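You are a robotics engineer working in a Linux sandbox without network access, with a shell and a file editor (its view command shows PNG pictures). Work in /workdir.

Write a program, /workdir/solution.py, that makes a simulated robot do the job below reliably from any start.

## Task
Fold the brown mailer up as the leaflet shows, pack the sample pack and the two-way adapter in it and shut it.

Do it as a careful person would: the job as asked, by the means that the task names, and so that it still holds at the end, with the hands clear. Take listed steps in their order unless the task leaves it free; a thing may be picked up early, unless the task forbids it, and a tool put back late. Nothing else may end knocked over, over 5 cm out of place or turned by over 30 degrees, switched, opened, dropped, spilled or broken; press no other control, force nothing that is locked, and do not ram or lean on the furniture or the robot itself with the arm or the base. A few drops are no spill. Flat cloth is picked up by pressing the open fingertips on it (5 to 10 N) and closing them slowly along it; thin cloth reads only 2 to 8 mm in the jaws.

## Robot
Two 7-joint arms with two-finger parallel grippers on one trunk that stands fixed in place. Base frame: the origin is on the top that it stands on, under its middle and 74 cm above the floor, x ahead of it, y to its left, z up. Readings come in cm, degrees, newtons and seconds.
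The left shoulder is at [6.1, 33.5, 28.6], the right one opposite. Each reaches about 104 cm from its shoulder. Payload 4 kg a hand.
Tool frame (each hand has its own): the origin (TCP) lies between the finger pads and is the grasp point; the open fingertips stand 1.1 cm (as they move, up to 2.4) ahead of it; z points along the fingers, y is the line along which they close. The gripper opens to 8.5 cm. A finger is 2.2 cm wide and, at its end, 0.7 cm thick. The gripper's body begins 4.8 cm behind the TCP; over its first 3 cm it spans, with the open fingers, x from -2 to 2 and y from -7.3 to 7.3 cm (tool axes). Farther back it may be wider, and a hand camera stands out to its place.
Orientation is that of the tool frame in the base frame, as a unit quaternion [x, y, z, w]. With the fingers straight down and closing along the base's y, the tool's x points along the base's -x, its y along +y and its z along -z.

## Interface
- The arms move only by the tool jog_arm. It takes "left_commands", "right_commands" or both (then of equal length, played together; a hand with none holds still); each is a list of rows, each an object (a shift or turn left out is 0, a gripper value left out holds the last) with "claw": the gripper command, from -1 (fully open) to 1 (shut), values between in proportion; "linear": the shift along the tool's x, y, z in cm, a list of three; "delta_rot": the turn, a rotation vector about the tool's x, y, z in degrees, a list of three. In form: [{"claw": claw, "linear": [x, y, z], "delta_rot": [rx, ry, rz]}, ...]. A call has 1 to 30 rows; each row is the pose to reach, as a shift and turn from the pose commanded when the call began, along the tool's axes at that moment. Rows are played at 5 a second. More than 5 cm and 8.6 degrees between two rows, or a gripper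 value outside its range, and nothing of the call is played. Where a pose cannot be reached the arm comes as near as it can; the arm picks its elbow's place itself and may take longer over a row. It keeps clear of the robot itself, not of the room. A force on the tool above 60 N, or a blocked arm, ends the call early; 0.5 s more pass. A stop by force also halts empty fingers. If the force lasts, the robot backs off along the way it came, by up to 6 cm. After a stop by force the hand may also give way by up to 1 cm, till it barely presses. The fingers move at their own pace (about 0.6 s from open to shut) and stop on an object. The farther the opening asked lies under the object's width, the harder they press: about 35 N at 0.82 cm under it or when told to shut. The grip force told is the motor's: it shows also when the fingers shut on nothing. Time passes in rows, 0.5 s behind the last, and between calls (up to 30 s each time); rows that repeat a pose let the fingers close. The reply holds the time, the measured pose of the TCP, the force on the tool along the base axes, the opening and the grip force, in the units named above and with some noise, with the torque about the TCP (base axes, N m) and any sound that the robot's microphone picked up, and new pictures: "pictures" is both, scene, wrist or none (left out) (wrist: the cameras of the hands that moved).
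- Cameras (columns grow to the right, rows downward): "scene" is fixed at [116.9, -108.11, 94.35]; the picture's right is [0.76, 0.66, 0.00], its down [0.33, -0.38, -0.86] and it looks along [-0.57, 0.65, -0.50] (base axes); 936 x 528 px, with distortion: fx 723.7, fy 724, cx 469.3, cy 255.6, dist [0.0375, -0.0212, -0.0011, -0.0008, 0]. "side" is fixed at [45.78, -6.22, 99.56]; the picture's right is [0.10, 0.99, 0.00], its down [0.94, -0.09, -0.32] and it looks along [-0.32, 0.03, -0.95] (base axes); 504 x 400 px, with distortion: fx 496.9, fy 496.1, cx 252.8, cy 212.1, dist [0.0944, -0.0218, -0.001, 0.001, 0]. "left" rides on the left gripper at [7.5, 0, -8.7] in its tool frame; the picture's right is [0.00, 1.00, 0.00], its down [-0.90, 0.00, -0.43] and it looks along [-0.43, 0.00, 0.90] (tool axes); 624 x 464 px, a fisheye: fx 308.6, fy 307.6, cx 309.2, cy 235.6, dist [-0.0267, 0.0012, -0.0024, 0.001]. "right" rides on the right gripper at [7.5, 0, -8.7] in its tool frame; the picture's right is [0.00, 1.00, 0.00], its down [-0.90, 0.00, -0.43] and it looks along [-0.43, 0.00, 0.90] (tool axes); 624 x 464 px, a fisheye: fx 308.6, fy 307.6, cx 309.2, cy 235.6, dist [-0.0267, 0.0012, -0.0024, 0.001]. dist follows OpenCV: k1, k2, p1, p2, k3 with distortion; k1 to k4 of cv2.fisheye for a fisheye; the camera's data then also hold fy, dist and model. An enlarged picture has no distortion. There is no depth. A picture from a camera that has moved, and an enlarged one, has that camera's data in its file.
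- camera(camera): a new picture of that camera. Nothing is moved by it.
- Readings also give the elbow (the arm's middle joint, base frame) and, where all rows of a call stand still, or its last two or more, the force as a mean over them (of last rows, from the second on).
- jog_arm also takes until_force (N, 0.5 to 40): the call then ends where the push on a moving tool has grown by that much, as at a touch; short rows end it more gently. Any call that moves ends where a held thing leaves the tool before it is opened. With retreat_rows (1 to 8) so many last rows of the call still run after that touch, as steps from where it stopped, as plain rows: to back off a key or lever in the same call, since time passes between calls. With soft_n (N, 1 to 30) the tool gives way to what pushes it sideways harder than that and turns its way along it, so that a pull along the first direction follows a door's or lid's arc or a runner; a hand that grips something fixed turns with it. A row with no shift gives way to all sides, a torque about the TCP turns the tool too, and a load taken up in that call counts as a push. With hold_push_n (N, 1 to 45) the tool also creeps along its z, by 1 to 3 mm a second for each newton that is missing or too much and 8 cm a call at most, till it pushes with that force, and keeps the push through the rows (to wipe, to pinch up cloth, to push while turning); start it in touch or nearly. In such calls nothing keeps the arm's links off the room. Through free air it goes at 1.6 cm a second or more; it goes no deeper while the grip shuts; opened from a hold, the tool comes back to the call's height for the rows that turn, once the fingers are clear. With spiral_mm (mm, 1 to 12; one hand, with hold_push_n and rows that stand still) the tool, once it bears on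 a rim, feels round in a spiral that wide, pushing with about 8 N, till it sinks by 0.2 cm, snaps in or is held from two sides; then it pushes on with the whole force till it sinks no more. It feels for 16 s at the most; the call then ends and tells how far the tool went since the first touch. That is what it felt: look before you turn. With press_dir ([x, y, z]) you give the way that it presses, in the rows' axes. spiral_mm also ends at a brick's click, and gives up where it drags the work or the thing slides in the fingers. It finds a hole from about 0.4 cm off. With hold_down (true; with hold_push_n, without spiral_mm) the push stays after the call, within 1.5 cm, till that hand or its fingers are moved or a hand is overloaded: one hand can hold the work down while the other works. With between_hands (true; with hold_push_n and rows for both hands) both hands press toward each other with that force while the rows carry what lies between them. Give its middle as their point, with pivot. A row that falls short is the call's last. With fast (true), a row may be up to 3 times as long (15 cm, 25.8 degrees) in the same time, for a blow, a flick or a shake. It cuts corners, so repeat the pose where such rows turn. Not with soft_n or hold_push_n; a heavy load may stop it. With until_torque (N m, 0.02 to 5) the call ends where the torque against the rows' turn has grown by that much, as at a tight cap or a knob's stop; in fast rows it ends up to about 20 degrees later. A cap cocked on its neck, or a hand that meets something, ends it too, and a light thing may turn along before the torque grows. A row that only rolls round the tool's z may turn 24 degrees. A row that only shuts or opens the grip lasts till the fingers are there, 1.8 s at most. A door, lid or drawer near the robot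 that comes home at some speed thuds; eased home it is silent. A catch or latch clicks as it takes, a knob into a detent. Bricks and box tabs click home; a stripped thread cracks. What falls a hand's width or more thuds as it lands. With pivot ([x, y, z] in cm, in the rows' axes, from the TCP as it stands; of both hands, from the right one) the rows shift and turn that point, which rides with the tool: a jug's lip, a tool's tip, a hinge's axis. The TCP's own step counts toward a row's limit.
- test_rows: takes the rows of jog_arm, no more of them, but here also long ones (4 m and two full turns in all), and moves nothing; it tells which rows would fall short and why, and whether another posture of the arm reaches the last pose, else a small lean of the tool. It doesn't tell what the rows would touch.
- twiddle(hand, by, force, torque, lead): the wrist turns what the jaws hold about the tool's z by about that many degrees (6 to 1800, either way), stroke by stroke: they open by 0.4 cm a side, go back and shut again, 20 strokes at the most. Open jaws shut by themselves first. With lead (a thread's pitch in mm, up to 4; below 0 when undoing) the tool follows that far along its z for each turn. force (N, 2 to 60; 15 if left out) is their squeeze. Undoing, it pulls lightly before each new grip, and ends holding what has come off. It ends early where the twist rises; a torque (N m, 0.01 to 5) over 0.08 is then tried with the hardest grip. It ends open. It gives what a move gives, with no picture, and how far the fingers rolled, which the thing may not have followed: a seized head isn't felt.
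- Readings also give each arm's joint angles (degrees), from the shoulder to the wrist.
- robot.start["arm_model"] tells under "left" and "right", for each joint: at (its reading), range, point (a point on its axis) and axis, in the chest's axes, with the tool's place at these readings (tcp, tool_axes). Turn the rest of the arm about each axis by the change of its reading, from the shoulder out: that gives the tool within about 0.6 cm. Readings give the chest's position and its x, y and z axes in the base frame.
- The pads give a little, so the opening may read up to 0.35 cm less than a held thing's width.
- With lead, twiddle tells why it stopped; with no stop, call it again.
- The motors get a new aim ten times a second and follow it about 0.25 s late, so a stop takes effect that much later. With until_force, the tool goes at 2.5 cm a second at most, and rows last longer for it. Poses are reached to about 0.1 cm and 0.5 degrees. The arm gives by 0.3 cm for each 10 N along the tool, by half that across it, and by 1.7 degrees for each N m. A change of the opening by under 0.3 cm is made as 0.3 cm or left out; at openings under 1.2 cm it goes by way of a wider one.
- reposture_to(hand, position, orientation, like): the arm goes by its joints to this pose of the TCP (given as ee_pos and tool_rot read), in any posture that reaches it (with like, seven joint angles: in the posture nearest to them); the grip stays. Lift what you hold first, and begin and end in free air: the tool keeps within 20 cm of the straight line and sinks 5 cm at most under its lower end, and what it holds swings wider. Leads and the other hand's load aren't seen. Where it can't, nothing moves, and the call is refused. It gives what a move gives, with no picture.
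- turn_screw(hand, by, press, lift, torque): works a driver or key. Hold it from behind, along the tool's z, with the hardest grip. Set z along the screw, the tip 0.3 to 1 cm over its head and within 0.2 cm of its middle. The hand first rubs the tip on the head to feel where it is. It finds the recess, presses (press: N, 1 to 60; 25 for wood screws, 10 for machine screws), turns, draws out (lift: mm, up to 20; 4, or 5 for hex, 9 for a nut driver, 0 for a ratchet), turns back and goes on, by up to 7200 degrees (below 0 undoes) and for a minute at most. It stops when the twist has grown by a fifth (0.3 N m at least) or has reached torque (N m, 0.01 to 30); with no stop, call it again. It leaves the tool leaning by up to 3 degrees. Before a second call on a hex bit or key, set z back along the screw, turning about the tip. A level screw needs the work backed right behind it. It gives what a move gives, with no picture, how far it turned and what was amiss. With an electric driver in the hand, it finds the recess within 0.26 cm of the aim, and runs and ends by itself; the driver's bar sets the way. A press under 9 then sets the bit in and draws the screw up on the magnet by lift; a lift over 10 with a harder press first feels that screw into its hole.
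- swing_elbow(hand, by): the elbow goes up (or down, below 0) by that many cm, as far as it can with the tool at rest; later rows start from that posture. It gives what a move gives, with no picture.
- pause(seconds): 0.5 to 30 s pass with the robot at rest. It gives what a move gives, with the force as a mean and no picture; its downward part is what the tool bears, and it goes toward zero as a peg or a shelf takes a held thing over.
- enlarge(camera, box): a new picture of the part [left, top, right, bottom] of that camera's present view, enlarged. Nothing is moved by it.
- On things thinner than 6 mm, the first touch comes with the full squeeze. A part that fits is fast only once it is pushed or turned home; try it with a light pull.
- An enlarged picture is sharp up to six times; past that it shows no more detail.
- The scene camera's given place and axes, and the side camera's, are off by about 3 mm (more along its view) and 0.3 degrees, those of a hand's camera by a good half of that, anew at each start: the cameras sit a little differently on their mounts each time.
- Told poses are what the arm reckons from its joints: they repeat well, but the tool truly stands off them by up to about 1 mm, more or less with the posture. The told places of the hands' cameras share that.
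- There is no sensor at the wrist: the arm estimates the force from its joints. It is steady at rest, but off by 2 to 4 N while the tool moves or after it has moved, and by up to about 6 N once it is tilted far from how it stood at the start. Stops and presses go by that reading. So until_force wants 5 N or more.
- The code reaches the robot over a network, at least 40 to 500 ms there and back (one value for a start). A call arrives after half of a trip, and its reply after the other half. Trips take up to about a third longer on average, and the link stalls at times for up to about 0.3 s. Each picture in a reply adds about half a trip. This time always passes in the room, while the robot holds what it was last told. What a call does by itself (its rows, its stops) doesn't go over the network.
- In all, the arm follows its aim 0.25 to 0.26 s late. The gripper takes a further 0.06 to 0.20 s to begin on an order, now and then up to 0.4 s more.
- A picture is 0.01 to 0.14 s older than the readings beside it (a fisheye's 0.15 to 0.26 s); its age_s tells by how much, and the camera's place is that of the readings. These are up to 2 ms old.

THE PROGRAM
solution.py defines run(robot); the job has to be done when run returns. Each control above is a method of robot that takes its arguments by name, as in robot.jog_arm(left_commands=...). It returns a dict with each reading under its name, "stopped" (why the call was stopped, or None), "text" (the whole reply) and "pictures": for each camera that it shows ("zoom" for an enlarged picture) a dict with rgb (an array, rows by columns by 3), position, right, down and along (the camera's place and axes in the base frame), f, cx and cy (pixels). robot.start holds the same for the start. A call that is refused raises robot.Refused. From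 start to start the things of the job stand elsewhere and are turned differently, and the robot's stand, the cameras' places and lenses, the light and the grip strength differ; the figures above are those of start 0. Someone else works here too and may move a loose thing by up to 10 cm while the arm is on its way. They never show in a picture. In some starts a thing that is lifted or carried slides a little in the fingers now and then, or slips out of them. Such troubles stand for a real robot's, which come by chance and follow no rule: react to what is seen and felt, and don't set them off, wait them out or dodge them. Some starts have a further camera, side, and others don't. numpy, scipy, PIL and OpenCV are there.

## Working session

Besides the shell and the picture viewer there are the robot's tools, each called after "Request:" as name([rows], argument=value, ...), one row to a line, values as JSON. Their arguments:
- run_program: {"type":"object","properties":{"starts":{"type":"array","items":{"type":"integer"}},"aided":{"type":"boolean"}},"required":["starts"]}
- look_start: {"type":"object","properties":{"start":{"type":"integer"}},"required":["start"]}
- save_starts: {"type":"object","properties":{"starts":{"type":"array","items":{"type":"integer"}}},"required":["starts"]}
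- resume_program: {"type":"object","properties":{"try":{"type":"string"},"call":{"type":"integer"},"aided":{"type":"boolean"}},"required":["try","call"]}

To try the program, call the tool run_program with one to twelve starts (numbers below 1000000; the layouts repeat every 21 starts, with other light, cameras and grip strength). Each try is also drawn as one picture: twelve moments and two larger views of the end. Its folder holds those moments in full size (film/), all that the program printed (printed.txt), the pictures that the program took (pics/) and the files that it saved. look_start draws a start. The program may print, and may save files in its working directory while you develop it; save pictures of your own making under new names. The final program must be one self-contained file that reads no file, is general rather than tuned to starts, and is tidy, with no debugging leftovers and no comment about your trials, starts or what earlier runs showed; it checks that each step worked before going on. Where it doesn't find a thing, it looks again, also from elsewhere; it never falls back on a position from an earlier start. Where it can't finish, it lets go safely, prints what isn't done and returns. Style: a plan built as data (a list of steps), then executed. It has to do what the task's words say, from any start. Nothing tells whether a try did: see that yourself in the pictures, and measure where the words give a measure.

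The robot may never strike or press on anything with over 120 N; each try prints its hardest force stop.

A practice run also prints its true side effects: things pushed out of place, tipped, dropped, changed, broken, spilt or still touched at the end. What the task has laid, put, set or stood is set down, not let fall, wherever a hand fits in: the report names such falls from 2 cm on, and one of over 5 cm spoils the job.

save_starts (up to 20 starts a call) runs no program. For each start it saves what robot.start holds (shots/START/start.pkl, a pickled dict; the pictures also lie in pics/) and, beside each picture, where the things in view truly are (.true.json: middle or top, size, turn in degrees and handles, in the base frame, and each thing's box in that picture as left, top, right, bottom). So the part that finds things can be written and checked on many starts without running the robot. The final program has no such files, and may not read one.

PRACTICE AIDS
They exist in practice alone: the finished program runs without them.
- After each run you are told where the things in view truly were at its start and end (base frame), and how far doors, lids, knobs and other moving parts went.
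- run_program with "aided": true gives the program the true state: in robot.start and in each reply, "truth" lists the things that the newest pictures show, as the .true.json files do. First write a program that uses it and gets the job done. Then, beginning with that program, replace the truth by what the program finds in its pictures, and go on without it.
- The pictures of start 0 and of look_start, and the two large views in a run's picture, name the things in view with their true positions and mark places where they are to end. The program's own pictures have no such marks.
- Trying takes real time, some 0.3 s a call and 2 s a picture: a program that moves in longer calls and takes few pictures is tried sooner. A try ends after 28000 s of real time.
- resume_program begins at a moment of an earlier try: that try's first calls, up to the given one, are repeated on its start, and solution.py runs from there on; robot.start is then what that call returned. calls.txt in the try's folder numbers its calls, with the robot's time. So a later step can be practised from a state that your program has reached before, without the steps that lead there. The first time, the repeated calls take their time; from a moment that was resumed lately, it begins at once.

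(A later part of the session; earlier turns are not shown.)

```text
truly, parts that move: brown mailer right front ear turns from 90 (shut) to 0 (open) degrees: -0 at the start, -54.3 to 146.5 on the way, 89.5 at the end; brown mailer right inner wall turns from 90 (shut) to 0 (open) degrees: 0 at the start, 0 to 110.4 on the way, 86.1 at the end; brown mailer right wall top turns from 90 (shut) to 0 (open) degrees: 0 at the start, 0 to 98.3 on the way, 93.2 at the end; brown mailer right outer wall turns from 90 (shut) to 0 (open) degrees: -0 at the start, -0 to 90.4 on the way, 89.6 at the end; brown mailer front wall turns from 90 (shut) to 0 (open) degrees: 0 at the start, 0 to 153.8 on the way, 89.9 at the end; brown mailer right back ear turns from 90 (shut) to 0 (open) degrees: 0 at the start, 0 to 145.6 on the way, 89.5 at the end; brown mailer left front ear turns from 90 (shut) to 0 (open) degrees: -0 at the start, -54.3 to 146.6 on the way, 89.5 at the end; brown mailer left outer wall turns from 90 (shut) to 0 (open) degrees: -0 at the start, -0 to 90.4 on the way, 89.6 at the end

start 6: the program ran to its end; ended at 2009 s after 1126 calls; force stops 0; side effects: none; picture: runs/044_start6/film.png
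truly, at the start (base frame, cm): brown mailer middle [15.5, 6.4, 0.2], turned 88.0 degrees; sample pack middle [1.1, -20.9, 1.0], turned -21.0 degrees; brown mailer inside top [15.1, 6.4, 0.3], turned 88.0 degrees; two-way adapter middle [22.2, 32.4, 1.0], turned -163.0 degrees; brown mailer front wall middle [24.5, 6.0, 0.2], turned to 0.0 degrees (shut 90.0, open 0.0); brown mailer left front ear middle [23.9, -5.6, 0.2], turned to -0.0 degrees (shut 90.0, open 0.0); brown mailer right front ear middle [24.8, 17.6, 0.2], turned to -0.0 degrees (shut 90.0, open 0.0); brown mailer left outer wall middle [15.0, -6.1, 0.2], turned to -0.0 degrees (shut 90.0, open 0.0); brown mailer left wall top middle [14.8, -9.6, 0.2], turned to 0.0 degrees (shut 90.0, open 0.0); brown mailer left inner wall middle [14.7, -13.0, 0.2], turned to 0.0 degrees (shut 90.0, open 0.0); brown mailer right outer wall middle [16.0, 18.8, 0.2], turned to -0.0 degrees (shut 90.0, open 0.0); brown mailer right wall top middle [16.1, 22.3, 0.2], turned to 0.0 degrees (shut 90.0, open 0.0); brown mailer back wall middle [6.4, 6.7, 0.2], turned to -0.0 degrees (shut 90.0, open 0.0); brown mailer left back ear middle [6.1, -4.9, 0.2], turned to 0.0 degrees (shut 90.0, open 0.0)
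truly, at the end (base frame, cm): brown mailer middle [26.2, -0.1, 0.2], turned 90.0 degrees; sample pack middle [1.1, -20.9, 1.0], turned -21.0 degrees; brown mailer inside top [25.8, -0.1, 0.3], turned 90.0 degrees; two-way adapter middle [22.2, 32.4, 1.0], turned -163.0 degrees; brown mailer left lid wing middle [20.3, -10.6, 12.3], turned to 0.1 degrees (shut 90.0, open 0.0); brown mailer right lid wing middle [20.3, 10.4, 12.3], turned to 0.0 degrees (shut 90.0, open 0.0); brown mailer left wall top middle [26.3, -9.1, 6.4], turned to 93.0 degrees (shut 90.0, open 0.0); brown mailer right wall top middle [26.2, 8.9, 6.4], turned to 93.7 degrees (shut 90.0, open 0.0); brown mailer right front ear middle [29.5, 9.0, 3.2], turned to 89.5 degrees (shut 90.0, open 0.0); brown mailer left front ear middle [29.6, -9.1, 3.2], turned to 89.5 degrees (shut 90.0, open 0.0); brown mailer left outer wall middle [26.3, -9.4, 3.3], turned to 89.6 degrees (shut 90.0, open 0.0); brown mailer right outer wall middle [26.2, 9.3, 3.3], turned to 89.6 degrees (shut 90.0, open 0.0); brown mailer left inner wall middle [26.3, -8.7, 3.3], turned to 86.4 degrees (shut 90.0, open 0.0); brown mailer right inner wall middle [26.2, 8.6, 3.3], turned to 85.6 degrees (shut 90.0, open 0.0); brown mailer left back ear middle [23.0, -9.1, 3.2], turned to 89.5 degrees (shut 90.0, open 0.0); brown mailer right back ear middle [22.9, 8.9, 3.2], turned to 89.5 degrees (shut 90.0, open 0.0)
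truly, parts that move: brown mailer front wall turns from 90 (shut) to 0 (open) degrees: 0 at the start, 0 to 152.1 on the way, 89.3 at the end; brown mailer left front ear turns from 90 (shut) to 0 (open) degrees: -0 at the start, -48.3 to 145.2 on the way, 89.5 at the end; brown mailer right front ear turns from 90 (shut) to 0 (open) degrees: -0 at the start, -48.3 to 149 on the way, 89.5 at the end; brown mailer left outer wall turns from 90 (shut) to 0 (open) degrees: -0 at the start, -0 to 90.4 on the way, 89.6 at the end; brown mailer left wall top turns from 90 (shut) to 0 (open) degrees: 0 at the start, 0 to 97.9 on the way, 93 at the end; brown mailer left inner wall turns from 90 (shut) to 0 (open) degrees: 0 at the start, 0 to 108.8 on the way, 86.4 at the end; brown mailer right outer wall turns from 90 (shut) to 0 (open) degrees: -0 at the start, -0 to 90.4 on the way, 89.6 at the end; brown mailer right wall top turns from 90 (shut) to 0 (open) degrees: 0 at the start, 0 to 98.6 on the way, 93.7 at the end
Trouble with 'pack the sample pack': the sample pack is out of reach.
Trouble with 'pack the sample pack': the sample pack is out of reach.
Trouble with 'pack the sample pack': the sample pack is out of reach.
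Trouble with 'pack the sample pack': the sample pack is out of reach.
Trouble with 'pack the sample pack': the sample pack is out of reach.
Trouble with 'pack the sample pack': the sample pack is out of reach.

start 13: the program ran to its end; ended at 812 s after 570 calls; force stops 0; side effects: none; picture: runs/044_start13/film.png
truly, at the start (base frame, cm): brown mailer middle [23.5, -3.8, 0.2], turned 87.0 degrees; sample pack middle [0.7, -21.6, 1.0], turned -39.0 degrees; brown mailer inside top [23.1, -3.8, 0.3], turned 87.0 degrees; two-way adapter middle [13.0, 21.1, 1.0], turned 81.0 degrees; brown mailer right front ear middle [32.9, 7.3, 0.2], turned to -0.0 degrees (shut 90.0, open 0.0); brown mailer left front ear middle [31.8, -15.9, 0.2], turned to -0.0 degrees (shut 90.0, open 0.0); brown mailer right inner wall middle [24.4, 15.6, 0.2], turned to 0.0 degrees (shut 90.0, open 0.0); brown mailer right wall top middle [24.3, 12.1, 0.2], turned to 0.0 degrees (shut 90.0, open 0.0); brown mailer right outer wall middle [24.1, 8.7, 0.2], turned to -0.0 degrees (shut 90.0, open 0.0); brown mailer front wall middle [32.5, -4.3, 0.2], turned to 0.0 degrees (shut 90.0, open 0.0); brown mailer left inner wall middle [22.5, -23.2, 0.2], turned to 0.0 degrees (shut 90.0, open 0.0); brown mailer left wall top middle [22.7, -19.8, 0.2], turned to 0.0 degrees (shut 90.0, open 0.0); brown mailer left outer wall middle [22.8, -16.3, 0.2], turned to -0.0 degrees (shut 90.0, open 0.0); brown mailer right back ear middle [15.1, 8.2, 0.2], turned to 0.0 degrees (shut 90.0, open 0.0); brown mailer back wall middle [14.4, -3.4, 0.2], turned to -0.0 degrees (shut 90.0, open 0.0); brown mailer left back ear middle [14.0, -15.0, 0.2], turned to 0.0 degrees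 (shut 90.0, open 0.0)
truly, at the end (base frame, cm): brown mailer middle [26.3, -0.3, 0.2], turned 83.0 degrees; sample pack middle [26.8, 2.7, 1.3], turned -8.0 degrees; brown mailer inside top [25.9, -0.2, 0.3], turned 83.0 degrees; two-way adapter middle [25.4, -4.2, 1.3], turned 175.0 degrees; brown mailer right lid wing middle [26.5, 8.3, 10.4], turned to 82.9 degrees (shut 90.0, open 0.0); brown mailer left lid wing middle [24.3, -8.5, 10.4], turned to 83.8 degrees (shut 90.0, open 0.0); brown mailer right wall top middle [27.4, 8.7, 6.4], turned to 93.6 degrees (shut 90.0, open 0.0); brown mailer left wall top middle [25.1, -9.2, 6.4], turned to 92.4 degrees (shut 90.0, open 0.0); brown mailer right outer wall middle [27.4, 9.0, 3.3], turned to 89.6 degrees (shut 90.0, open 0.0); brown mailer right front ear middle [30.7, 8.3, 3.2], turned to 89.5 degrees (shut 90.0, open 0.0); brown mailer right inner wall middle [27.4, 8.3, 3.3], turned to 85.8 degrees (shut 90.0, open 0.0); brown mailer tuck flap middle [27.5, -0.4, 18.9], turned to -1.2 degrees (shut 90.0, open 0.0); brown mailer left front ear middle [28.4, -9.6, 3.2], turned to 89.5 degrees (shut 90.0, open 0.0); brown mailer right back ear middle [24.2, 9.1, 3.1], turned to 89.5 degrees (shut 90.0, open 0.0); brown mailer left outer wall middle [25.1, -9.5, 3.3], turned to 89.6 degrees (shut 90.0, open 0.0); brown mailer left inner wall middle [25.2, -8.8, 3.3], turned to 87.0 degrees (shut 90.0, open 0.0)
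truly, parts that move: brown mailer right front ear turns from 90 (shut) to 0 (open) degrees: -0 at the start, -49.4 to 148.3 on the way, 89.5 at the end; brown mailer left front ear turns from 90 (shut) to 0 (open) degrees: -0 at the start, -49.4 to 145.9 on the way, 89.5 at the end; brown mailer right inner wall turns from 90 (shut) to 0 (open) degrees: 0 at the start, 0 to 110.9 on the way, 85.8 at the end; brown mailer right wall top turns from 90 (shut) to 0 (open) degrees: 0 at the start, 0 to 98.2 on the way, 93.6 at the end; brown mailer right outer wall turns from 90 (shut) to 0 (open) degrees: -0 at the start, -0 to 90.4 on the way, 89.6 at the end; brown mailer front wall turns from 90 (shut) to 0 (open) degrees: 0 at the start, 0 to 152.5 on the way, 89.4 at the end; brown mailer left inner wall turns from 90 (shut) to 0 (open) degrees: 0 at the start, 0 to 110.7 on the way, 87 at the end; brown mailer left wall top turns from 90 (shut) to 0 (open) degrees: 0 at the start, 0 to 97.5 on the way, 92.4 at the end
Trouble with 'pack the sample pack': an arm fell short.
The left hand could not back off: an arm fell short.
Trouble with 'pack the sample pack': the sample pack has moved.
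Trouble with 'fold the lid's wings in': an arm fell short.

start 14: the program ran to its end; ended at 3400 s after 1721 calls; force stops 0; side effects: none; picture: runs/044_start14/film.png
truly, at the start (base frame, cm): brown mailer middle [20.8, -4.5, 0.2], turned 120.0 degrees; sample pack middle [28.3, -33.3, 1.0], turned -31.0 degrees; brown mailer inside top [20.4, -4.7, 0.3], turned 120.0 degrees; two-way adapter middle [6.8, 22.9, 1.0], turned -138.0 degrees; brown mailer left inner wall middle [30.3, -21.3, 0.2], turned to 0.0 degrees (shut 90.0, open 0.0); brown mailer left front ear middle [34.3, -10.2, 0.2], turned to -0.0 degrees (shut 90.0, open 0.0); brown mailer front wall middle [28.6, 0.0, 0.2], turned to 0.0 degrees (shut 90.0, open 0.0); brown mailer left wall top middle [28.6, -18.4, 0.2], turned to 0.0 degrees (shut 90.0, open 0.0)
truly, at the end (base frame, cm): brown mailer middle [29.9, 0.0, 0.2], turned 90.0 degrees; sample pack middle [29.8, -3.2, 1.3], turned 1.0 degrees; brown mailer inside top [29.5, 0.0, 0.3], turned 90.0 degrees; two-way adapter middle [6.8, 22.9, 1.0], turned -138.0 degrees; brown mailer right lid wing middle [24.0, 10.6, 12.3], turned to 0.0 degrees (shut 90.0, open 0.0); brown mailer left lid wing middle [23.9, -10.5, 12.3], turned to -0.1 degrees (shut 90.0, open 0.0); brown mailer right wall top middle [30.0, 9.0, 6.4], turned to 93.6 degrees (shut 90.0, open 0.0); brown mailer left wall top middle [29.9, -9.0, 6.4], turned to 92.7 degrees (shut 90.0, open 0.0); brown mailer left outer wall middle [29.9, -9.4, 3.3], turned to 89.6 degrees (shut 90.0, open 0.0); brown mailer right outer wall middle [30.0, 9.3, 3.3], turned to 89.6 degrees (shut 90.0, open 0.0); brown mailer left front ear middle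 [33.2, -9.1, 3.2], turned to 89.5 degrees (shut 90.0, open 0.0); brown mailer right front ear middle [33.3, 9.0, 3.2], turned to 89.5 degrees (shut 90.0, open 0.0); brown mailer left inner wall middle [29.9, -8.7, 3.3], turned to 86.6 degrees (shut 90.0, open 0.0); brown mailer right inner wall middle [30.0, 8.6, 3.3], turned to 85.7 degrees (shut 90.0, open 0.0); brown mailer right back ear middle [26.7, 9.0, 3.2], turned to 89.5 degrees (shut 90.0, open 0.0); brown mailer left back ear middle [26.6, -9.0, 3.2], turned to 89.5 degrees (shut 90.0, open 0.0)
truly, parts that move: brown mailer left inner wall turns from 90 (shut) to 0 (open) degrees: 0 at the start, 0 to 110.7 on the way, 86.6 at the end; brown mailer left front ear turns from 90 (shut) to 0 (open) degrees: -0 at the start, -37.4 to 145.7 on the way, 89.5 at the end; brown mailer front wall turns from 90 (shut) to 0 (open) degrees: 0 at the start, 0 to 149.4 on the way, 89.3 at the end; brown mailer left wall top turns from 90 (shut) to 0 (open) degrees: 0 at the start, 0 to 97.9 on the way, 92.7 at the end; brown mailer left outer wall turns from 90 (shut) to 0 (open) degrees: -0 at the start, -0 to 90.5 on the way, 89.6 at the end; brown mailer right front ear turns from 90 (shut) to 0 (open) degrees: -0 at the start, -37.4 to 148.2 on the way, 89.5 at the end; brown mailer left back ear turns from 90 (shut) to 0 (open) degrees: 0 at the start, 0 to 145.2 on the way, 89.5 at the end; brown mailer right outer wall turns from 90 (shut) to 0 (open) degrees: -0 at the start, -0 to 90.4 on the way, 89.6 at the end
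Trouble with 'pack the sample pack': the sample pack has moved.
Trouble with 'pack the adapter': the adapter is out of reach.
Trouble with 'pack the adapter': the adapter is out of reach.
Trouble with 'pack the adapter': the adapter is out of reach.
Trouble with 'pack the adapter': the adapter is out of reach.
Trouble with 'pack the adapter': the adapter is out of reach.
Trouble with 'pack the adapter': the adapter is out of reach.

start 15: the program ran to its end; ended at 670 s after 464 calls; force stops 0; side effects: none; picture: runs/044_start15/film.png
truly, at the start (base frame, cm): brown mailer middle [16.7, -12.4, 0.2], turned 65.0 degrees; sample pack middle [20.9, -39.9, 1.0], turned 133.0 degrees; brown mailer inside top [16.4, -12.3, 0.3], turned 65.0 degrees; two-way adapter middle [0.3, 23.7, 1.0], turned 88.0 degrees; brown mailer right front ear middle [29.7, -5.6, 0.2], turned to -0.0 degrees (shut 90.0, open 0.0); brown mailer right wall top middle [23.4, 2.1, 0.2], turned to 0.0 degrees (shut 90.0, open 0.0); brown mailer right outer wall middle [22.0, -1.1, 0.2], turned to -0.0 degrees (shut 90.0, open 0.0); brown mailer front wall middle [24.9, -16.2, 0.2], turned to 0.0 degrees (shut 90.0, open 0.0); brown mailer right inner wall middle [24.9, 5.2, 0.2], turned to 0.0 degrees (shut 90.0, open 0.0); brown mailer right back ear middle [13.5, 1.9, 0.2], turned to 0.0 degrees (shut 90.0, open 0.0); brown mailer left front ear middle [19.9, -26.7, 0.2], turned to -0.0 degrees (shut 90.0, open 0.0); brown mailer back wall middle [8.5, -8.6, 0.2], turned to -0.0 degrees (shut 90.0, open 0.0); brown mailer left outer wall middle [11.5, -23.8, 0.2], turned to -0.0 degrees (shut 90.0, open 0.0)
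truly, at the end (base frame, cm): brown mailer middle [27.5, -0.8, 0.2], turned 90.0 degrees; sample pack middle [27.6, -4.0, 1.3], turned -178.0 degrees; brown mailer inside top [27.1, -0.8, 0.3], turned 90.0 degrees; two-way adapter middle [27.0, 2.9, 1.3], turned 178.0 degrees; brown mailer left lid wing middle [26.6, -9.3, 10.5], turned to 82.5 degrees (shut 90.0, open 0.0); brown mailer right lid wing middle [26.5, 7.7, 10.5], turned to 82.4 degrees (shut 90.0, open 0.0); brown mailer left wall top middle [27.5, -9.8, 6.4], turned to 93.5 degrees (shut 90.0, open 0.0); brown mailer right wall top middle [27.5, 8.2, 6.4], turned to 92.6 degrees (shut 90.0, open 0.0); brown mailer left outer wall middle [27.6, -10.1, 3.3], turned to 89.6 degrees (shut 90.0, open 0.0); brown mailer tuck flap middle [28.5, -0.8, 19.0], turned to -0.0 degrees (shut 90.0, open 0.0); brown mailer left front ear middle [30.8, -9.8, 3.2], turned to 89.5 degrees (shut 90.0, open 0.0); brown mailer left inner wall middle [27.5, -9.4, 3.3], turned to 85.8 degrees (shut 90.0, open 0.0); brown mailer left back ear middle [24.3, -9.8, 3.1], turned to 89.5 degrees (shut 90.0, open 0.0); brown mailer right outer wall middle [27.5, 8.6, 3.3], turned to 89.6 degrees (shut 90.0, open 0.0); brown mailer right front ear middle [30.8, 8.2, 3.2], turned to 89.5 degrees (shut 90.0, open 0.0); brown mailer right inner wall middle [27.5, 7.9, 3.3], turned to 86.8 degrees (shut 90.0, open 0.0)
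truly, parts that move: brown mailer right front ear turns from 90 (shut) to 0 (open) degrees: -0 at the start, -39.3 to 146.5 on the way, 89.5 at the end; brown mailer right wall top turns from 90 (shut) to 0 (open) degrees: 0 at the start, 0 to 98.2 on the way, 92.6 at the end; brown mailer right outer wall turns from 90 (shut) to 0 (open) degrees: -0 at the start, -0 to 90.5 on the way, 89.6 at the end; brown mailer front wall turns from 90 (shut) to 0 (open) degrees: 0 at the start, 0 to 149.7 on the way, 89.5 at the end; brown mailer right inner wall turns from 90 (shut) to 0 (open) degrees: 0 at the start, 0 to 108.6 on the way, 86.8 at the end; brown mailer right back ear turns from 90 (shut) to 0 (open) degrees: 0 at the start, 0 to 145 on the way, 89.5 at the end; brown mailer left front ear turns from 90 (shut) to 0 (open) degrees: -0 at the start, -39.3 to 146.7 on the way, 89.5 at the end; brown mailer back wall turns from 90 (shut) to 0 (open) degrees: -0 at the start, -0 to 91.2 on the way, 91.2 at the end
Trouble with 'pack the adapter': the adapter has moved.
Trouble with 'fold the lid's wings in': an arm fell short.

start 17: the program ran to its end; ended at 730 s after 455 calls; force stops 0; side effects: none; picture: runs/044_start17/film.png
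truly, at the start (base frame, cm): brown mailer middle [18.4, -5.1, 0.2], turned 123.0 degrees; sample pack middle [26.8, -31.6, 1.0], turned -20.0 degrees; brown mailer inside top [18.0, -5.4, 0.3], turned 123.0 degrees; two-way adapter middle [26.2, 23.5, 1.0], turned -91.0 degrees; brown mailer front wall middle [26.0, -0.3, 0.2], turned to 0.0 degrees (shut 90.0, open 0.0); brown mailer right front ear middle [19.6, 9.4, 0.2], turned to -0.0 degrees (shut 90.0, open 0.0); brown mailer left inner wall middle [28.8, -21.5, 0.2], turned to 0.0 degrees (shut 90.0, open 0.0); brown mailer left front ear middle [32.1, -10.1, 0.2], turned to -0.0 degrees (shut 90.0, open 0.0); brown mailer left wall top middle [27.0, -18.6, 0.2], turned to 0.0 degrees (shut 90.0, open 0.0); brown mailer left outer wall middle [25.1, -15.7, 0.2], turned to -0.0 degrees (shut 90.0, open 0.0); brown mailer right outer wall middle [11.6, 5.4, 0.2], turned to -0.0 degrees (shut 90.0, open 0.0); brown mailer right wall top middle [9.8, 8.3, 0.2], turned to 0.0 degrees (shut 90.0, open 0.0); brown mailer right inner wall middle [7.9, 11.2, 0.2], turned to 0.0 degrees (shut 90.0, open 0.0); brown mailer left back ear middle [17.1, -19.7, 0.2], turned to 0.0 degrees (shut 90.0, open 0.0)
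truly, at the end (base frame, cm): brown mailer middle [29.7, 0.0, 0.2], turned 92.0 degrees; sample pack middle [29.5, -3.2, 1.3], turned 3.0 degrees; brown mailer inside top [29.3, 0.0, 0.3], turned 92.0 degrees; two-way adapter middle [26.0, 23.1, 1.0], turned -97.0 degrees; brown mailer left lid wing middle [24.0, -10.7, 12.3], turned to 0.3 degrees (shut 90.0, open 0.0); brown mailer right lid wing middle [23.1, 10.3, 12.3], turned to -1.5 degrees (shut 90.0, open 0.0); brown mailer left wall top middle [30.0, -9.0, 6.4], turned to 92.5 degrees (shut 90.0, open 0.0); brown mailer right wall top middle [29.3, 9.0, 6.4], turned to 93.7 degrees (shut 90.0, open 0.0); brown mailer left outer wall middle [30.0, -9.3, 3.3], turned to 89.6 degrees (shut 90.0, open 0.0); brown mailer right outer wall middle [29.3, 9.4, 3.3], turned to 89.6 degrees (shut 90.0, open 0.0); brown mailer right front ear middle [32.6, 9.2, 3.2], turned to 89.5 degrees (shut 90.0, open 0.0); brown mailer left front ear middle [33.3, -8.9, 3.2], turned to 89.5 degrees (shut 90.0, open 0.0); brown mailer left inner wall middle [30.0, -8.6, 3.3], turned to 86.8 degrees (shut 90.0, open 0.0); brown mailer right inner wall middle [29.3, 8.7, 3.3], turned to 85.7 degrees (shut 90.0, open 0.0); brown mailer left back ear middle [26.7, -9.1, 3.2], turned to 89.5 degrees (shut 90.0, open 0.0); brown mailer right back ear middle [26.0, 8.9, 3.2], turned to 89.5 degrees (shut 90.0, open 0.0)
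truly, parts that move: brown mailer front wall turns from 90 (shut) to 0 (open) degrees: 0 at the start, 0 to 150.5 on the way, 89.4 at the end; brown mailer right front ear turns from 90 (shut) to 0 (open) degrees: -0 at the start, -42 to 146.2 on the way, 89.5 at the end; brown mailer left inner wall turns from 90 (shut) to 0 (open) degrees: 0 at the start, 0 to 110.5 on the way, 86.8 at the end; brown mailer left front ear turns from 90 (shut) to 0 (open) degrees: -0 at the start, -42 to 153.2 on the way, 89.5 at the end; brown mailer left wall top turns from 90 (shut) to 0 (open) degrees: 0 at the start, 0 to 98.4 on the way, 92.5 at the end; brown mailer left outer wall turns from 90 (shut) to 0 (open) degrees: -0 at the start, -0 to 90.4 on the way, 89.6 at the end; brown mailer right outer wall turns from 90 (shut) to 0 (open) degrees: -0 at the start, -0 to 90.4 on the way, 89.6 at the end; brown mailer right wall top turns from 90 (shut) to 0 (open) degrees: 0 at the start, -0.1 to 98.3 on the way, 93.7 at the end
Trouble with 'pack the adapter': there is no way round the mailer.
Trouble with 'pack the adapter': there is no way round the mailer.
Trouble with 'pack the adapter': there is no way round the mailer.
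Trouble with 'pack the adapter': there is no way round the mailer.
Trouble with 'pack the adapter': there is no way round the mailer.
Trouble with 'pack the adapter': there is no way round the mailer.

start 18: the program ran to its end; ended at 468 s after 261 calls; force stops 0; side effects: none; picture: runs/044_start18/film.png
truly, at the start (base frame, cm): brown mailer middle [13.9, 12.7, 0.2], turned 106.0 degrees; sample pack middle [9.3, -15.4, 1.0], turned 31.0 degrees; brown mailer inside top [13.6, 12.6, 0.3], turned 106.0 degrees; two-way adapter middle [-0.8, 46.9, 1.0], turned -67.0 degrees; brown mailer left front ear middle [25.7, 3.9, 0.2], turned to -0.0 degrees (shut 90.0, open 0.0); brown mailer left wall top middle [18.2, -2.7, 0.2], turned to 0.0 degrees (shut 90.0, open 0.0); brown mailer left inner wall middle [19.2, -6.0, 0.2], turned to 0.0 degrees (shut 90.0, open 0.0); brown mailer left outer wall middle [17.3, 0.6, 0.2], turned to -0.0 degrees (shut 90.0, open 0.0); brown mailer front wall middle [22.6, 15.1, 0.2], turned to 0.0 degrees (shut 90.0, open 0.0); brown mailer left back ear middle [8.5, -0.9, 0.2], turned to 0.0 degrees (shut 90.0, open 0.0); brown mailer right front ear middle [19.4, 26.3, 0.2], turned to -0.0 degrees (shut 90.0, open 0.0); brown mailer back wall middle [5.2, 10.2, 0.2], turned to -0.0 degrees (shut 90.0, open 0.0)
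truly, at the end (base frame, cm): brown mailer middle [29.8, 3.7, 0.2], turned 114.0 degrees; sample pack middle [9.3, -15.4, 1.0], turned 31.0 degrees; brown mailer inside top [29.4, 3.5, 0.3], turned 114.0 degrees; two-way adapter middle [-0.8, 46.9, 1.0], turned -67.0 degrees; brown mailer left inner wall middle [35.5, -9.2, 8.6], turned to 1.1 degrees (shut 90.0, open 0.0); brown mailer left lid wing middle [20.6, -11.9, 8.5], turned to 0.4 degrees (shut 90.0, open 0.0); brown mailer left wall top middle [35.2, -8.7, 5.2], turned to 31.0 degrees (shut 90.0, open 0.0); brown mailer left back ear middle [27.8, -7.3, 4.1], turned to 84.2 degrees (shut 90.0, open 0.0); brown mailer left outer wall middle [34.4, -6.7, 2.5], turned to 48.8 degrees (shut 90.0, open 0.0); brown mailer right front ear middle [29.2, 13.3, 3.3], turned to 89.6 degrees (shut 90.0, open 0.0); brown mailer left front ear middle [36.6, -3.4, 3.3], turned to 84.7 degrees (shut 90.0, open 0.0); brown mailer right wall top middle [23.3, 18.3, 0.2], turned to 0.0 degrees (shut 90.0, open 0.0); brown mailer right inner wall middle [21.9, 21.5, 0.2], turned to -0.0 degrees (shut 90.0, open 0.0); brown mailer right outer wall middle [24.7, 15.1, 0.2], turned to 0.0 degrees (shut 90.0, open 0.0); brown mailer lid middle [16.4, -2.2, 8.5], turned to 0.1 degrees (shut 90.0, open 0.0); brown mailer right back ear middle [20.3, 9.6, 4.1], turned to 84.9 degrees (shut 90.0, open 0.0)
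truly, parts that move: brown mailer left front ear turns from 90 (shut) to 0 (open) degrees: -0 at the start, -37.5 to 143.9 on the way, 84.7 at the end; brown mailer left wall top turns from 90 (shut) to 0 (open) degrees: 0 at the start, 0 to 60.2 on the way, 31 at the end; brown mailer left inner wall turns from 90 (shut) to 0 (open) degrees: 0 at the start, 0 to 10.7 on the way, 1.1 at the end; brown mailer left outer wall turns from 90 (shut) to 0 (open) degrees: -0 at the start, -0 to 90.4 on the way, 48.8 at the end; brown mailer front wall turns from 90 (shut) to 0 (open) degrees: 0 at the start, 0 to 149.3 on the way, 87.8 at the end; brown mailer left back ear turns from 90 (shut) to 0 (open) degrees: 0 at the start, 0 to 145.8 on the way, 84.2 at the end; brown mailer right front ear turns from 90 (shut) to 0 (open) degrees: -0 at the start, -37.5 to 155.1 on the way, 89.6 at the end; brown mailer back wall turns from 90 (shut) to 0 (open) degrees: -0 at the start, -0.5 to 91.2 on the way, 43.6 at the end
Trouble with 'roll the first side wall in': an arm fell short.
Trouble with 'roll the first side wall in': an arm fell short.
Trouble with 'roll the first side wall in': an arm fell short.
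Trouble with 'roll the first side wall in': an arm fell short.

start 19: the program ran to its end; ended at 582 s after 434 calls; force stops 0; side effects: none; picture: runs/044_start19/film.png
truly, at the start (base frame, cm): brown mailer middle [21.0, 13.6, 0.2], turned 124.0 degrees; sample pack middle [21.2, -22.6, 1.0], turned -155.0 degrees; brown mailer inside top [20.7, 13.4, 0.3], turned 124.0 degrees; two-way adapter middle [31.3, 32.3, 1.0], turned 101.0 degrees; brown mailer left inner wall middle [31.8, -2.6, 0.2], turned to 0.0 degrees (shut 90.0, open 0.0); brown mailer left wall top middle [29.9, 0.3, 0.2], turned to 0.0 degrees (shut 90.0, open 0.0); brown mailer left front ear middle [34.9, 8.9, 0.2], turned to -0.0 degrees (shut 90.0, open 0.0); brown mailer left outer wall middle [28.0, 3.2, 0.2], turned to -0.0 degrees (shut 90.0, open 0.0); brown mailer left back ear middle [20.1, -1.0, 0.2], turned to 0.0 degrees (shut 90.0, open 0.0); brown mailer front wall middle [28.5, 18.6, 0.2], turned to 0.0 degrees (shut 90.0, open 0.0); brown mailer right front ear middle [22.0, 28.2, 0.2], turned to -0.0 degrees (shut 90.0, open 0.0); brown mailer back wall middle [13.5, 8.5, 0.2], turned to -0.0 degrees (shut 90.0, open 0.0); brown mailer left lid wing middle [11.9, -5.2, 0.2], turned to 0.0 degrees (shut 90.0, open 0.0); brown mailer right outer wall middle [14.1, 24.0, 0.2], turned to -0.0 degrees (shut 90.0, open 0.0); brown mailer lid middle [6.1, 3.6, 0.2], turned to -0.0 degrees (shut 90.0, open 0.0); brown mailer right wall top middle [12.1, 26.9, 0.2], turned to 0.0 degrees (shut 90.0, open 0.0)
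truly, at the end (base frame, cm): brown mailer middle [29.3, -0.1, 0.2], turned 90.0 degrees; sample pack middle [29.6, -3.2, 1.3], turned -179.0 degrees; brown mailer inside top [28.9, -0.1, 0.3], turned 90.0 degrees; two-way adapter middle [28.9, 3.5, 1.3], turned 180.0 degrees; brown mailer right wall top middle [29.3, 9.0, 6.4], turned to 93.1 degrees (shut 90.0, open 0.0); brown mailer left wall top middle [29.3, -9.1, 6.4], turned to 93.7 degrees (shut 90.0, open 0.0); brown mailer right lid wing middle [29.1, 8.2, 4.1], turned to 89.0 degrees (shut 90.0, open 0.0); brown mailer right outer wall middle [29.3, 9.3, 3.3], turned to 89.6 degrees (shut 90.0, open 0.0); brown mailer left lid wing middle [29.2, -8.3, 4.1], turned to 87.9 degrees (shut 90.0, open 0.0); brown mailer left outer wall middle [29.3, -9.4, 3.3], turned to 89.6 degrees (shut 90.0, open 0.0); brown mailer right front ear middle [32.6, 9.0, 3.2], turned to 89.5 degrees (shut 90.0, open 0.0); brown mailer left front ear middle [32.6, -9.1, 3.2], turned to 89.5 degrees (shut 90.0, open 0.0); brown mailer right inner wall middle [29.3, 8.6, 3.3], turned to 86.2 degrees (shut 90.0, open 0.0); brown mailer left inner wall middle [29.3, -8.8, 3.3], turned to 86.7 degrees (shut 90.0, open 0.0); brown mailer right back ear middle [26.0, 8.9, 3.2], turned to 89.5 degrees (shut 90.0, open 0.0); brown mailer left back ear middle [26.0, -9.1, 3.2], turned to 89.5 degrees (shut 90.0, open 0.0)
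truly, parts that move: brown mailer left inner wall turns from 90 (shut) to 0 (open) degrees: 0 at the start, 0 to 113 on the way, 86.7 at the end; brown mailer left wall top turns from 90 (shut) to 0 (open) degrees: 0 at the start, 0 to 95.2 on the way, 93.7 at the end; brown mailer left front ear turns from 90 (shut) to 0 (open) degrees: -0 at the start, -27.9 to 147.2 on the way, 89.5 at the end; brown mailer left outer wall turns from 90 (shut) to 0 (open) degrees: -0 at the start, -0 to 90.4 on the way, 89.6 at the end; brown mailer left back ear turns from 90 (shut) to 0 (open) degrees: 0 at the start, 0 to 145.1 on the way, 89.5 at the end; brown mailer front wall turns from 90 (shut) to 0 (open) degrees: 0 at the start, 0 to 147.1 on the way, 90 at the end; brown mailer right front ear turns from 90 (shut) to 0 (open) degrees: -0 at the start, -27.9 to 146.2 on the way, 89.5 at the end; brown mailer back wall turns from 90 (shut) to 0 (open) degrees: -0 at the start, -0 to 91.2 on the way, 89.5 at the end
```

```bash
cd /workdir; python3 sm.py 44 | cut -c1-190 | grep -v "Trouble" | awk '!s[$0]++' | head -70
```

```text
044_start1 worst err (0.22, '32') min support (0.79, '9')
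  E37.8 fw88 feL86 beL87 feR85 beR85 fw81 fw88 bw-0 bw52 bw52 bw90 !! !! lid1
  [16] * #420 t601 drop_wing<fold_wings bw=91 left hand out of reach, approached as far as the arm can: row 7 (row 7: joint 6 at its end (1 is at the shoulder); short by 0.8 cm and 1.0 degre
  [16] FAILED fold the lid's wings in
044_start13 worst err (0.24, '15') min support (0.79, '16')
  E37.6 fw87 feL87 beL88(84.2) feR86 beR85 fw80 fw87 bw0 bw50 bw50 bw87 bw91 !! !! lost:sample44 lost:sample46 lost:sample48 lid-0
  [14] * #474 t692 set_down<relocate s@[28.6,22.0,9.5] 0/2 left hand out of reach, approached as far as the arm can: row 2 (row 2: joint 4 at its end (1 is at the shoulder); short by 0.8 cm 
  [14] * #475 t694 put_down<back_off s@[28.7,21.9,7.8] 0/2 left hand out of reach, approached as far as the arm can: row 5 (row 5: joint 4 at its end (1 is at the shoulder); short by 0.6 cm 
  [14] !! The left hand could not back off: an arm fell short.
  [16] * #564 t799 drop_wing<fold_wings  left hand out of reach, approached as far as the arm can: row 3 (row 3: joint 3, 6 at its end (1 is at the shoulder); short by 1.7 cm and 0.0 degrees
044_start14 worst err (0.18, '34') min support (0.81, '9')
  E37.8 fw86 feL86 beL88(84.6) feR86 beR85 fw79 fw86 bw0 bw51 bw51 bw90 !! !! lost:sample41
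  [15] FAILED pack the adapter
044_start15 worst err (0.22, '44') min support (0.87, '58')
  E32.8 fw74(84.4) fw89 feR85 beR85 feL86 beL86(83.5) fw81 fw89 bw-0 bw52 bw51 bw90 !! !! lost:adapter47 lost:adapter48 lost:adapter49 lost:adapter51 lid0
  [16] * #460 t661 drop_wing<fold_wings  left hand out of reach, approached as far as the arm can: row 7 (row 7: joint 6 at its end (1 is at the shoulder); short by 1.1 cm and 1.0 degrees)
044_start17 worst err (0.13, '25') min support (0.83, '8')
  E37.8 fw87 feL86 beL88(83.9) feR86(89.2) beR85 fw82 fw87 bw0 bw51 bw51 bw88 !! !!
044_start18 worst err (0.42, '36') min support (0.83, '15')
  lost:adapter2 E27.8 fw72(83.8) fw89 feL86(89.5) beL86 feR84 beR85 fw79 fw82 fw83 fw85 bw0 bw45(49.6) bw54(56.8) bw54(56.9) bw90
  [10] * #226 t391 bend_over<roll_side OR=90 TR=57 IR=11 right hand out of reach, approached as far as the arm can: row 13 (row 13: the arm would meet the other arm; short by 0.6 cm and 1.0 
  [10] * #236 t413 bend_over<roll_side feL=109 OR=90 TR=59 IR=10 right hand out of reach, approached as far as the arm can: row 13 (row 13: the arm would meet the other arm; short by 0.6 cm 
  [10] * #246 t434 bend_over<roll_side OR=90 TR=60 IR=9 right hand out of reach, approached as far as the arm can: row 12 (row 12: the arm would meet the other arm; short by 0.3 cm and 1.0 d
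  [10] * #256 t455 bend_over<roll_side OR=90 TR=60 IR=9 right hand out of reach, approached as far as the arm can: row 12 (row 12: the arm would meet the other arm; short by 0.4 cm and 1.0 d
  [10] FAILED roll the first side wall in
044_start19 worst err (0.12, '22') min support (0.84, '61')
  E42.8 fw85 feL86 beL86 feR86 beR84 fw78 fw85 fw85 fw85 bw-0 bw52 bw51 bw90 !! !! lid0 lid63 lid50 tk60 lid90 tk90
  [18] DONE t580
044_start2 worst err (0.16, '33') min support (0.68, '3')
  E42.8 fw87 feL86 beL87(83.9) feR85 beR86(83.3) fw80 fw87 bw0 bw50 bw50 bw87 bw90 !! !!
  [14] * #310 t440 pick<pack b@[29.4,0.1,2.0] 90/18 stopped in row 4 (right hand): the force on the tool changed by as much as was asked; the commanded pose now lies on the row's line, as fa
  [14] * #327 t462 pick<pack b@[29.0,-0.2,1.1] 86/9 stopped in row 3 (right hand): the force on the tool changed by as much as was asked; the commanded pose now lies on the row's line, as fa
  [14] * #344 t483 pick<pack  stopped in row 3 (right hand): the force on the tool changed by as much as was asked; the commanded pose now lies on the row's line, as far along as the tool go
  [14] * #361 t505 pick<pack WR=0 stopped in row 3 (right hand): the force on the tool changed by as much as was asked; the commanded pose now lies on the row's line, as far along as the too
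  [14] * #375 t524 pick<pack  stopped in row 2 (right hand): the force on the tool passed its limit at 60 N (the readings are from after the stop); the commanded pose is now the measured one
  [14] * #392 t546 pick<pack  stopped in row 3 (right hand): the force on the tool changed by as much as was asked; the commanded pose now lies on the row's line, as far along as the tool go
  [14] FAILED pack the sample pack
044_start3 worst err (0.2, '3') min support (0.79, '16')
  E37.8 fw88 feL86 beL86(83.9) feR86 beR84 fw80 fw88 bw-0 bw52 bw51 bw88 bw90 !! !! lid0 lid63 lid48 tk63 lid90 tk90
  [18] DONE t557
044_start6 worst err (0.16, '33') min support (0.79, '16')
  E32.8 fw90 feL86 beL86 feR85 beR86 fw80 fw88 bw0 bw48 bw52 bw51 bw86 bw90 !! !!
```

```bash
cd /workdir && python3 sm.py 44.2 s 13 14 | head -14 | cut -c1-170; python3 sm.py 44.13 s 14 16 | cut -c1-250 | grep -v "^L"; ls runs/044_start2/film
```

```text
== 13 set the box back from the table's edge #279 t406
L 36 #283 set_box_back s0.78 err 0.07,-0.01,-0.3
. #285 t414 slide_held<set_box_back RF(0,-0,8)w1.0 b@[29.9,0.0,0.2] 90/0
L 37 #289 slide_held<set_box_back s0.72 err 0.05,-0.01,0.2
. #290 t420 let_go<set_box_back TR=93
L 38 #295 set_box_back s0.77 err 0.03,0.04,0.2
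== 14 pack the sample pack #295 t424
L 39 #298 pack s0.78 err 0.03,0.04,0.2
I 40 sample pack 25.7,-25.4,106 s0.91 true ([25.6, -25.4, 1.0], 106.0)
. test every row is in reach
. #304 t436 follow<pick b@[29.7,0.0,1.3] 90/11
I 41 sample pack 25.6,-25.3,106 s0.91 true ([25.6, -25.4, 1.0], 106.0)
. #307 t438 pick<pack b@[29.6,0.0,1.9] 90/17
I 42 sample pack 25.6,-25.3,106 s0.91 true ([25.6, -25.4, 1.0], 106.0)
== 14 pack the sample pack #295 t369
I 40 sample pack 0.6,-21.7,141 s0.89 true ([0.7, -21.6, 1.0], -39.0)
. test left hand would fall short: row 8, 9, 10, 11, 12, 13 (row 8: the arm would meet the robot's body; short by 3.4 cm and 6.0 degrees; another posture of 
. test left hand would fall short: row 8, 9, 10, 11, 12, 13 (row 8: the arm would meet the robot's body; short by 7.4 cm and 14.0 degrees; another posture of
. test left hand would fall short: row 7, 8, 9, 10, 11, 12 (row 7: the arm would meet the robot's body; short by 1.9 cm and 3.0 degrees; another posture of t
. test left hand would fall short: row 8, 9, 10, 11, 12, 13, 14 (row 8: the arm would meet the robot's body; short by 1.1 cm and 2.0 degrees; another posture
. test left hand would fall short: row 7, 8, 9, 10, 11, 12 (row 7: the arm would meet the robot's body; short by 5.8 cm and 11.0 degrees; another posture of 
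. test left hand would fall short: row 8, 9, 10, 11, 12, 13, 14, 15, 16, 17, 18, 19 (row 8: the arm would meet the robot's body; short by 1.5 cm and 102.0 de
. test left hand would fall short: row 9, 10, 11, 12, 13, 14, 15, 16, 17, 18, 19, 20 (row 9: the arm would meet the robot's body; short by 1.4 cm and 94.0 de
. test left hand would fall short: row 9, 10, 11, 12, 13, 14, 15, 16, 17, 18, 19, 20, 21 (row 9: the arm would meet the robot's body; short by 1.4 cm and 102
. test right hand would fall short: row 14, 15, 16, 17, 18, 20, 21, 22, 23, 24, 25, 26, 27 (row 14: joint 4 at its end (1 is at the shoulder); short by 2.3 c
. test left hand would fall short: row 9, 10, 11, 12, 13, 14, 15, 16, 17, 18, 19, 20, 21, 22 (row 9: the arm would meet the robot's body; short by 1.0 cm and
. test left hand would fall short: row 9, 10, 11, 12, 13, 14, 15, 16, 17, 18, 19, 20, 21, 22 (row 9: the arm would meet the robot's body; short by 1.0 cm and
. test left hand would fall short: row 13, 14, 15, 16, 17, 18, 19, 20, 21, 22, 23 (row 13: the arm would meet the robot's body; short by 1.5 cm and 3.0 degre
. test left hand would fall short: row 9, 10, 11, 12, 13, 14, 15, 16, 17, 18, 19, 20 (row 9: the arm would meet the robot's body; short by 1.4 cm and 95.0 de
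. test left hand would fall short: row 8, 9, 10, 11, 12, 13 (row 8: the arm would meet the robot's body; short by 7.1 cm and 13.0 degrees; another posture of
. test left hand would fall short: row 9, 10, 11, 12, 13, 14, 15, 16, 17, 18, 19, 20, 21, 22, 23, 24, 25, 26 (row 9: joint 7 at its end (1 is at the shoulder
. test left hand would fall short: row 9, 10, 11, 12, 13, 14 (row 9: the arm would meet the robot's body; short by 4.3 cm and 8.0 degrees; another posture of
. test left hand would fall short: row 9, 10, 11, 12, 13, 14, 15, 16, 17, 18, 19, 20, 21, 22 (row 9: the arm would meet the robot's body; short by 1.4 cm and
. test left hand would fall short: row 8, 9, 10, 11, 12, 13, 14 (row 8: the arm would meet the robot's body; short by 1.0 cm and 2.0 degrees; another posture
. test left hand would fall short: row 10, 11, 12, 13, 14, 15, 16 (row 10: the arm would meet the robot's body; short by 4.8 cm and 10.0 degrees; another pos
. test left hand would fall short: row 9, 10, 11, 12, 13, 14, 15, 16, 17, 18, 19, 20, 21 (row 9: the arm would meet the robot's body; short by 1.4 cm and 101
. test left hand would fall short: row 8, 9, 10, 11, 12, 13 (row 8: the arm would meet the robot's body; short by 5.5 cm and 10.0 degrees; another posture of
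. test left hand would fall short: row 14, 15, 16 (row 14: the arm would meet the robot's body; short by 7.9 cm and 12.0 degrees; another posture of the arm 
. test left hand would fall short: row 9, 10, 11, 12, 13, 14, 15, 16, 17, 18, 19, 20, 21, 22 (row 9: the arm would meet the robot's body; short by 1.0 cm and
. test right hand would fall short: row 12, 13, 14, 15, 16, 17 (row 12: joint 4 at its end (1 is at the shoulder); short by 2.1 cm and 215.0 degrees; another
. test right hand would fall short: row 10, 11, 12, 13, 14, 15, 16 (row 10: joint 4, 7 at its end (1 is at the shoulder); short by 2.0 cm and 212.0 degrees; 
. test left hand would fall short: row 10, 11, 12, 13, 14, 15, 16, 17, 18, 19, 20, 21, 22, 23 (row 10: the arm would meet the robot's body; short by 0.9 cm a
. test left hand would fall short: row 8, 9, 10, 11, 12, 13, 14, 15, 16, 17, 18 (row 8: the arm would meet the robot's body; short by 1.0 cm and 69.0 degrees
. test left hand would fall short: row 13, 14, 15, 16, 17, 18, 19, 20, 21, 22, 23, 24, 25, 26, 27 (row 13: the arm would meet the robot's body; short by 1.6 
. test left hand would fall short: row 9, 10, 11, 12, 13, 14, 15, 16, 17, 18, 19, 20 (row 9: the arm would meet the robot's body; short by 1.4 cm and 95.0 de
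. test left hand would fall short: row 8, 9, 10, 11, 12, 13 (row 8: the arm would meet the robot's body; short by 7.3 cm and 13.0 degrees; another posture of
. test left hand would fall short: row 9, 10, 11, 12, 13, 14, 15, 16, 17, 18, 19, 20, 21, 22, 23 (row 9: joint 7 at its end (1 is at the shoulder); short by 
. test left hand would fall short: row 8, 9, 10, 11, 12, 13, 14 (row 8: the arm would meet the robot's body; short by 3.8 cm and 7.0 degrees; another posture
. test left hand would fall short: row 9, 10, 11, 12, 13, 14, 15, 16, 17, 18, 19, 20, 21, 22, 23 (row 9: the arm would meet the robot's body; short by 1.4 cm
. test left hand would fall short: row 8, 9, 10, 11, 12, 13, 14, 17 (row 8: the arm would meet the robot's body; short by 1.2 cm and 2.0 degrees; no clear po
. test left hand would fall short: row 10, 11, 12, 13, 14, 15, 16, 17, 18, 19 (row 10: the arm would meet the robot's body; short by 5.1 cm and 10.0 degrees;
. test left hand would fall short: row 9, 10, 11, 12, 13, 14, 15, 16, 17, 18, 19, 20, 21, 22, 23 (row 9: the arm would meet the robot's body; short by 1.4 cm
. test left hand would fall short: row 8, 9, 10, 11, 12, 13, 14, 15 (row 8: the arm would meet the robot's body; short by 5.6 cm and 10.0 degrees; another po
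. test left hand would fall short: row 13, 14, 15, 16 (row 13: the arm would meet the other arm; short by 2.3 cm and 3.0 degrees; another posture of the arm 
. test left hand would fall short: row 9, 10, 11, 12, 13, 14, 15, 16, 17, 18, 19, 20, 21, 22 (row 9: the arm would meet the robot's body; short by 1.0 cm and
. test right hand would fall short: row 12, 13, 14, 15, 16, 17, 18 (row 12: joint 4 at its end (1 is at the shoulder); short by 2.2 cm and 221.0 degrees; ano
. test right hand would fall short: row 10, 11, 12, 13, 14, 15, 16 (row 10: joint 4 at its end (1 is at the shoulder); short by 1.9 cm and 210.0 degrees; ano
. test left hand would fall short: row 10, 11, 12, 13, 14, 15, 16, 17, 18, 19, 20, 21, 22, 23, 24, 29 (row 10: the arm would meet the robot's body; short by 
. test left hand would fall short: row 8, 9, 10, 11, 12, 13, 14, 15, 16, 17, 18, 19, 23 (row 8: the arm would meet the robot's body; short by 1.0 cm and 68.0
. test left hand would fall short: row 7, 8, 9, 10, 11, 12 (row 7: the arm would meet the robot's body; short by 1.5 cm and 3.0 degrees; another posture of t
. test left hand would fall short: row 8, 9, 10, 11, 12, 13, 14, 15, 16, 17, 18, 19, 20, 21, 22, 23 (row 8: the arm would meet the robot's body; short by 1.5
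. test left hand would fall short: row 8, 9, 10, 11, 12, 13, 14 (row 8: the arm would meet the robot's body; short by 3.3 cm and 6.0 degrees; another posture
. test left hand would fall short: row 9, 10, 11, 12, 13, 14, 15, 16, 17, 18, 19, 20, 21, 22, 23, 24, 25, 26, 27 (row 9: the arm would meet the robot's body;
. test left hand would fall short: row 8, 9, 10, 11, 12, 13, 14 (row 8: the arm would meet the robot's body; short by 3.6 cm and 7.0 degrees; another posture
. test left hand would fall short: row 9, 10, 11, 12, 13, 14, 15, 16, 17, 18, 19, 20, 21, 22, 23, 24, 25, 26, 27 (row 9: the arm would meet the robot's body;
. test left hand would fall short: row 9, 10, 11, 12, 13, 14, 15 (row 9: the arm would meet the robot's body; short by 4.4 cm and 8.0 degrees; another postur
. test left hand would fall short: row 9, 10, 11, 12, 13, 14, 15 (row 9: the arm would meet the robot's body; short by 2.1 cm and 4.0 degrees; another postur
. test left hand would fall short: row 9, 10, 11, 12, 13, 14, 15, 16, 17, 18, 19, 20, 21 (row 9: the arm would meet the robot's body; short by 1.4 cm and 98.
. test every row is in reach
. #460 t675 follow<pick b@[27.7,-1.1,0.2] 77/0
I 41 sample pack 0.7,-21.7,141 s0.89 true ([0.7, -21.6, 1.0], -39.0)
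I 42 sample pack 0.7,-21.7,141 s0.87 true ([0.7, -21.6, 1.0], -39.0)
. #467 t681 pick<relocate s@[0.7,-21.6,1.2] -39/0
. #468 t682 pick<relocate s@[0.7,-21.6,3.2] -39/0
. #469 t688 follow<relocate s@[28.4,22.1,18.6] 0/0
. #470 t690 follow<relocate s@[28.5,22.1,9.6] 1/4
* #474 t692 set_down<relocate s@[28.6,22.0,9.5] 0/2 left hand out of reach, approached as far as the arm can: row 2 (row 2: joint 4 at its end (1 is at the shoulder); short by 0.8 cm and 2.0 degrees)
!! Trouble with 'pack the sample pack': an arm fell short.
* #475 t694 put_down<back_off s@[28.7,21.9,7.8] 0/2 left hand out of reach, approached as far as the arm can: row 5 (row 5: joint 4 at its end (1 is at the shoulder); short by 0.6 cm and 0.0 degrees)
!! The left hand could not back off: an arm fell short.
I 44 sample pack None true ([28.7, 21.9, 7.8], 0.0)
I 45 sample pack 35.4,-57.7,90 s0.58 true ([28.7, 21.9, 7.8], 0.0)
. #483 t702 choose_grasp<pack s@[28.8,21.4,1.0] 13/0
. test every row is in reach
I 46 sample pack None true ([28.8, 21.4, 1.0], 13.0)
!! Trouble with 'pack the sample pack': the sample pack has moved.
I 48 sample pack None true ([28.8, 21.4, 1.0], 13.0)
I 49 sample pack 28.9,21.4,13 s0.85 true ([28.8, 21.4, 1.0], 13.0)
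. test every row is in reach
I 50 sample pack 28.9,21.4,13 s0.82 true ([28.8, 21.4, 1.0], 13.0)
I 51 sample pack 28.9,21.3,13 s0.81 true ([28.8, 21.4, 1.0], 13.0)
. #507 t724 pick<pack s@[28.9,21.3,1.2] 13/0
. #508 t726 pick<pack s@[28.9,21.3,3.2] 13/0
. #509 t728 follow<pack s@[28.1,1.7,10.6] -14/0
. #516 t734 set_down<pack s@[28.1,1.8,3.8] -14/9
. #517 t735 set_down<pack s@[28.1,1.8,1.8] -14/9
. #518 t736 set_down<pack s@[28.2,1.9,1.3] -15/0
I 53 sample pack 27.6,2.0,165 s0.81 true ([28.2, 1.9, 1.3], -15.0)
== 15 pack the adapter #522 t742
I 55 adapter 12.7,20.3,81 s0.66 true ([13.0, 21.1, 1.0], 81.0)
. test every row is in reach
I 56 adapter 12.8,20.0,80 s0.58 true ([13.0, 21.1, 1.0], 81.0)
I 57 adapter 12.8,20.0,80 s0.60 true ([13.0, 21.1, 1.0], 81.0)
. #538 t756 pick<pack t@[13.0,20.9,1.2] 81/0
. #539 t757 pick<pack t@[13.0,21.0,3.2] 81/0
. #540 t764 follow<pack t@[25.6,-4.3,10.4] 167/1
. #547 t769 set_down<pack t@[25.8,-4.3,3.7] 169/9
. #548 t771 set_down<pack t@[25.8,-4.4,1.7] 169/9
. #549 t772 set_down<pack t@[25.8,-4.5,1.3] 168/0
I 59 adapter 26.6,-4.7,-10 s0.55 true ([25.8, -4.5, 1.3], 168.0)
== 16 fold the lid's wings in #553 t778
A lid -0.3 true 0.5
. #559 t786 fold_wings b@[27.5,-1.1,0.2] 76/0
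. #560 t792 fold_wings lid=-3 WL=97 WR=98 s@[28.0,1.9,1.3] -15/0 t@[25.6,-4.5,1.3] 168/0
. #561 t795 fold_wings lid=51 b@[27.1,-1.0,0.2] 76/0 s@[28.2,1.9,1.3] -15/0 t@[25.9,-4.5,1.3] 168/0
. #562 t796 drop_wing<fold_wings WL=89
* #564 t799 drop_wing<fold_wings  left hand out of reach, approached as far as the arm can: row 3 (row 3: joint 3, 6 at its end (1 is at the shoulder); short by 1.7 cm and 0.0 degrees)
!! Trouble with 'fold the lid's wings in': an arm fell short.
. #565 t803 clear<back_off WR=88 b@[26.2,0.5,1.4] 83/8 s@[26.7,3.3,2.9] -8/8 t@[25.4,-3.3,2.0] 176/8
. #566 t805 let_go<back_off WL=83 WR=84 b@[26.3,-0.3,0.2] 83/0 s@[26.8,2.7,1.3] -8/0 t@[25.4,-4.2,1.3] 175/0
. #567 t806 let_go<back_off lid=28
FAILED fold the lid's wings in
END 
00_0s.png
01_70s.png
02_157s.png
03_246s.png
04_308s.png
05_390s.png
06_438s.png
07_460s.png
08_482s.png
09_503s.png
10_533s.png
11_556s.png
```

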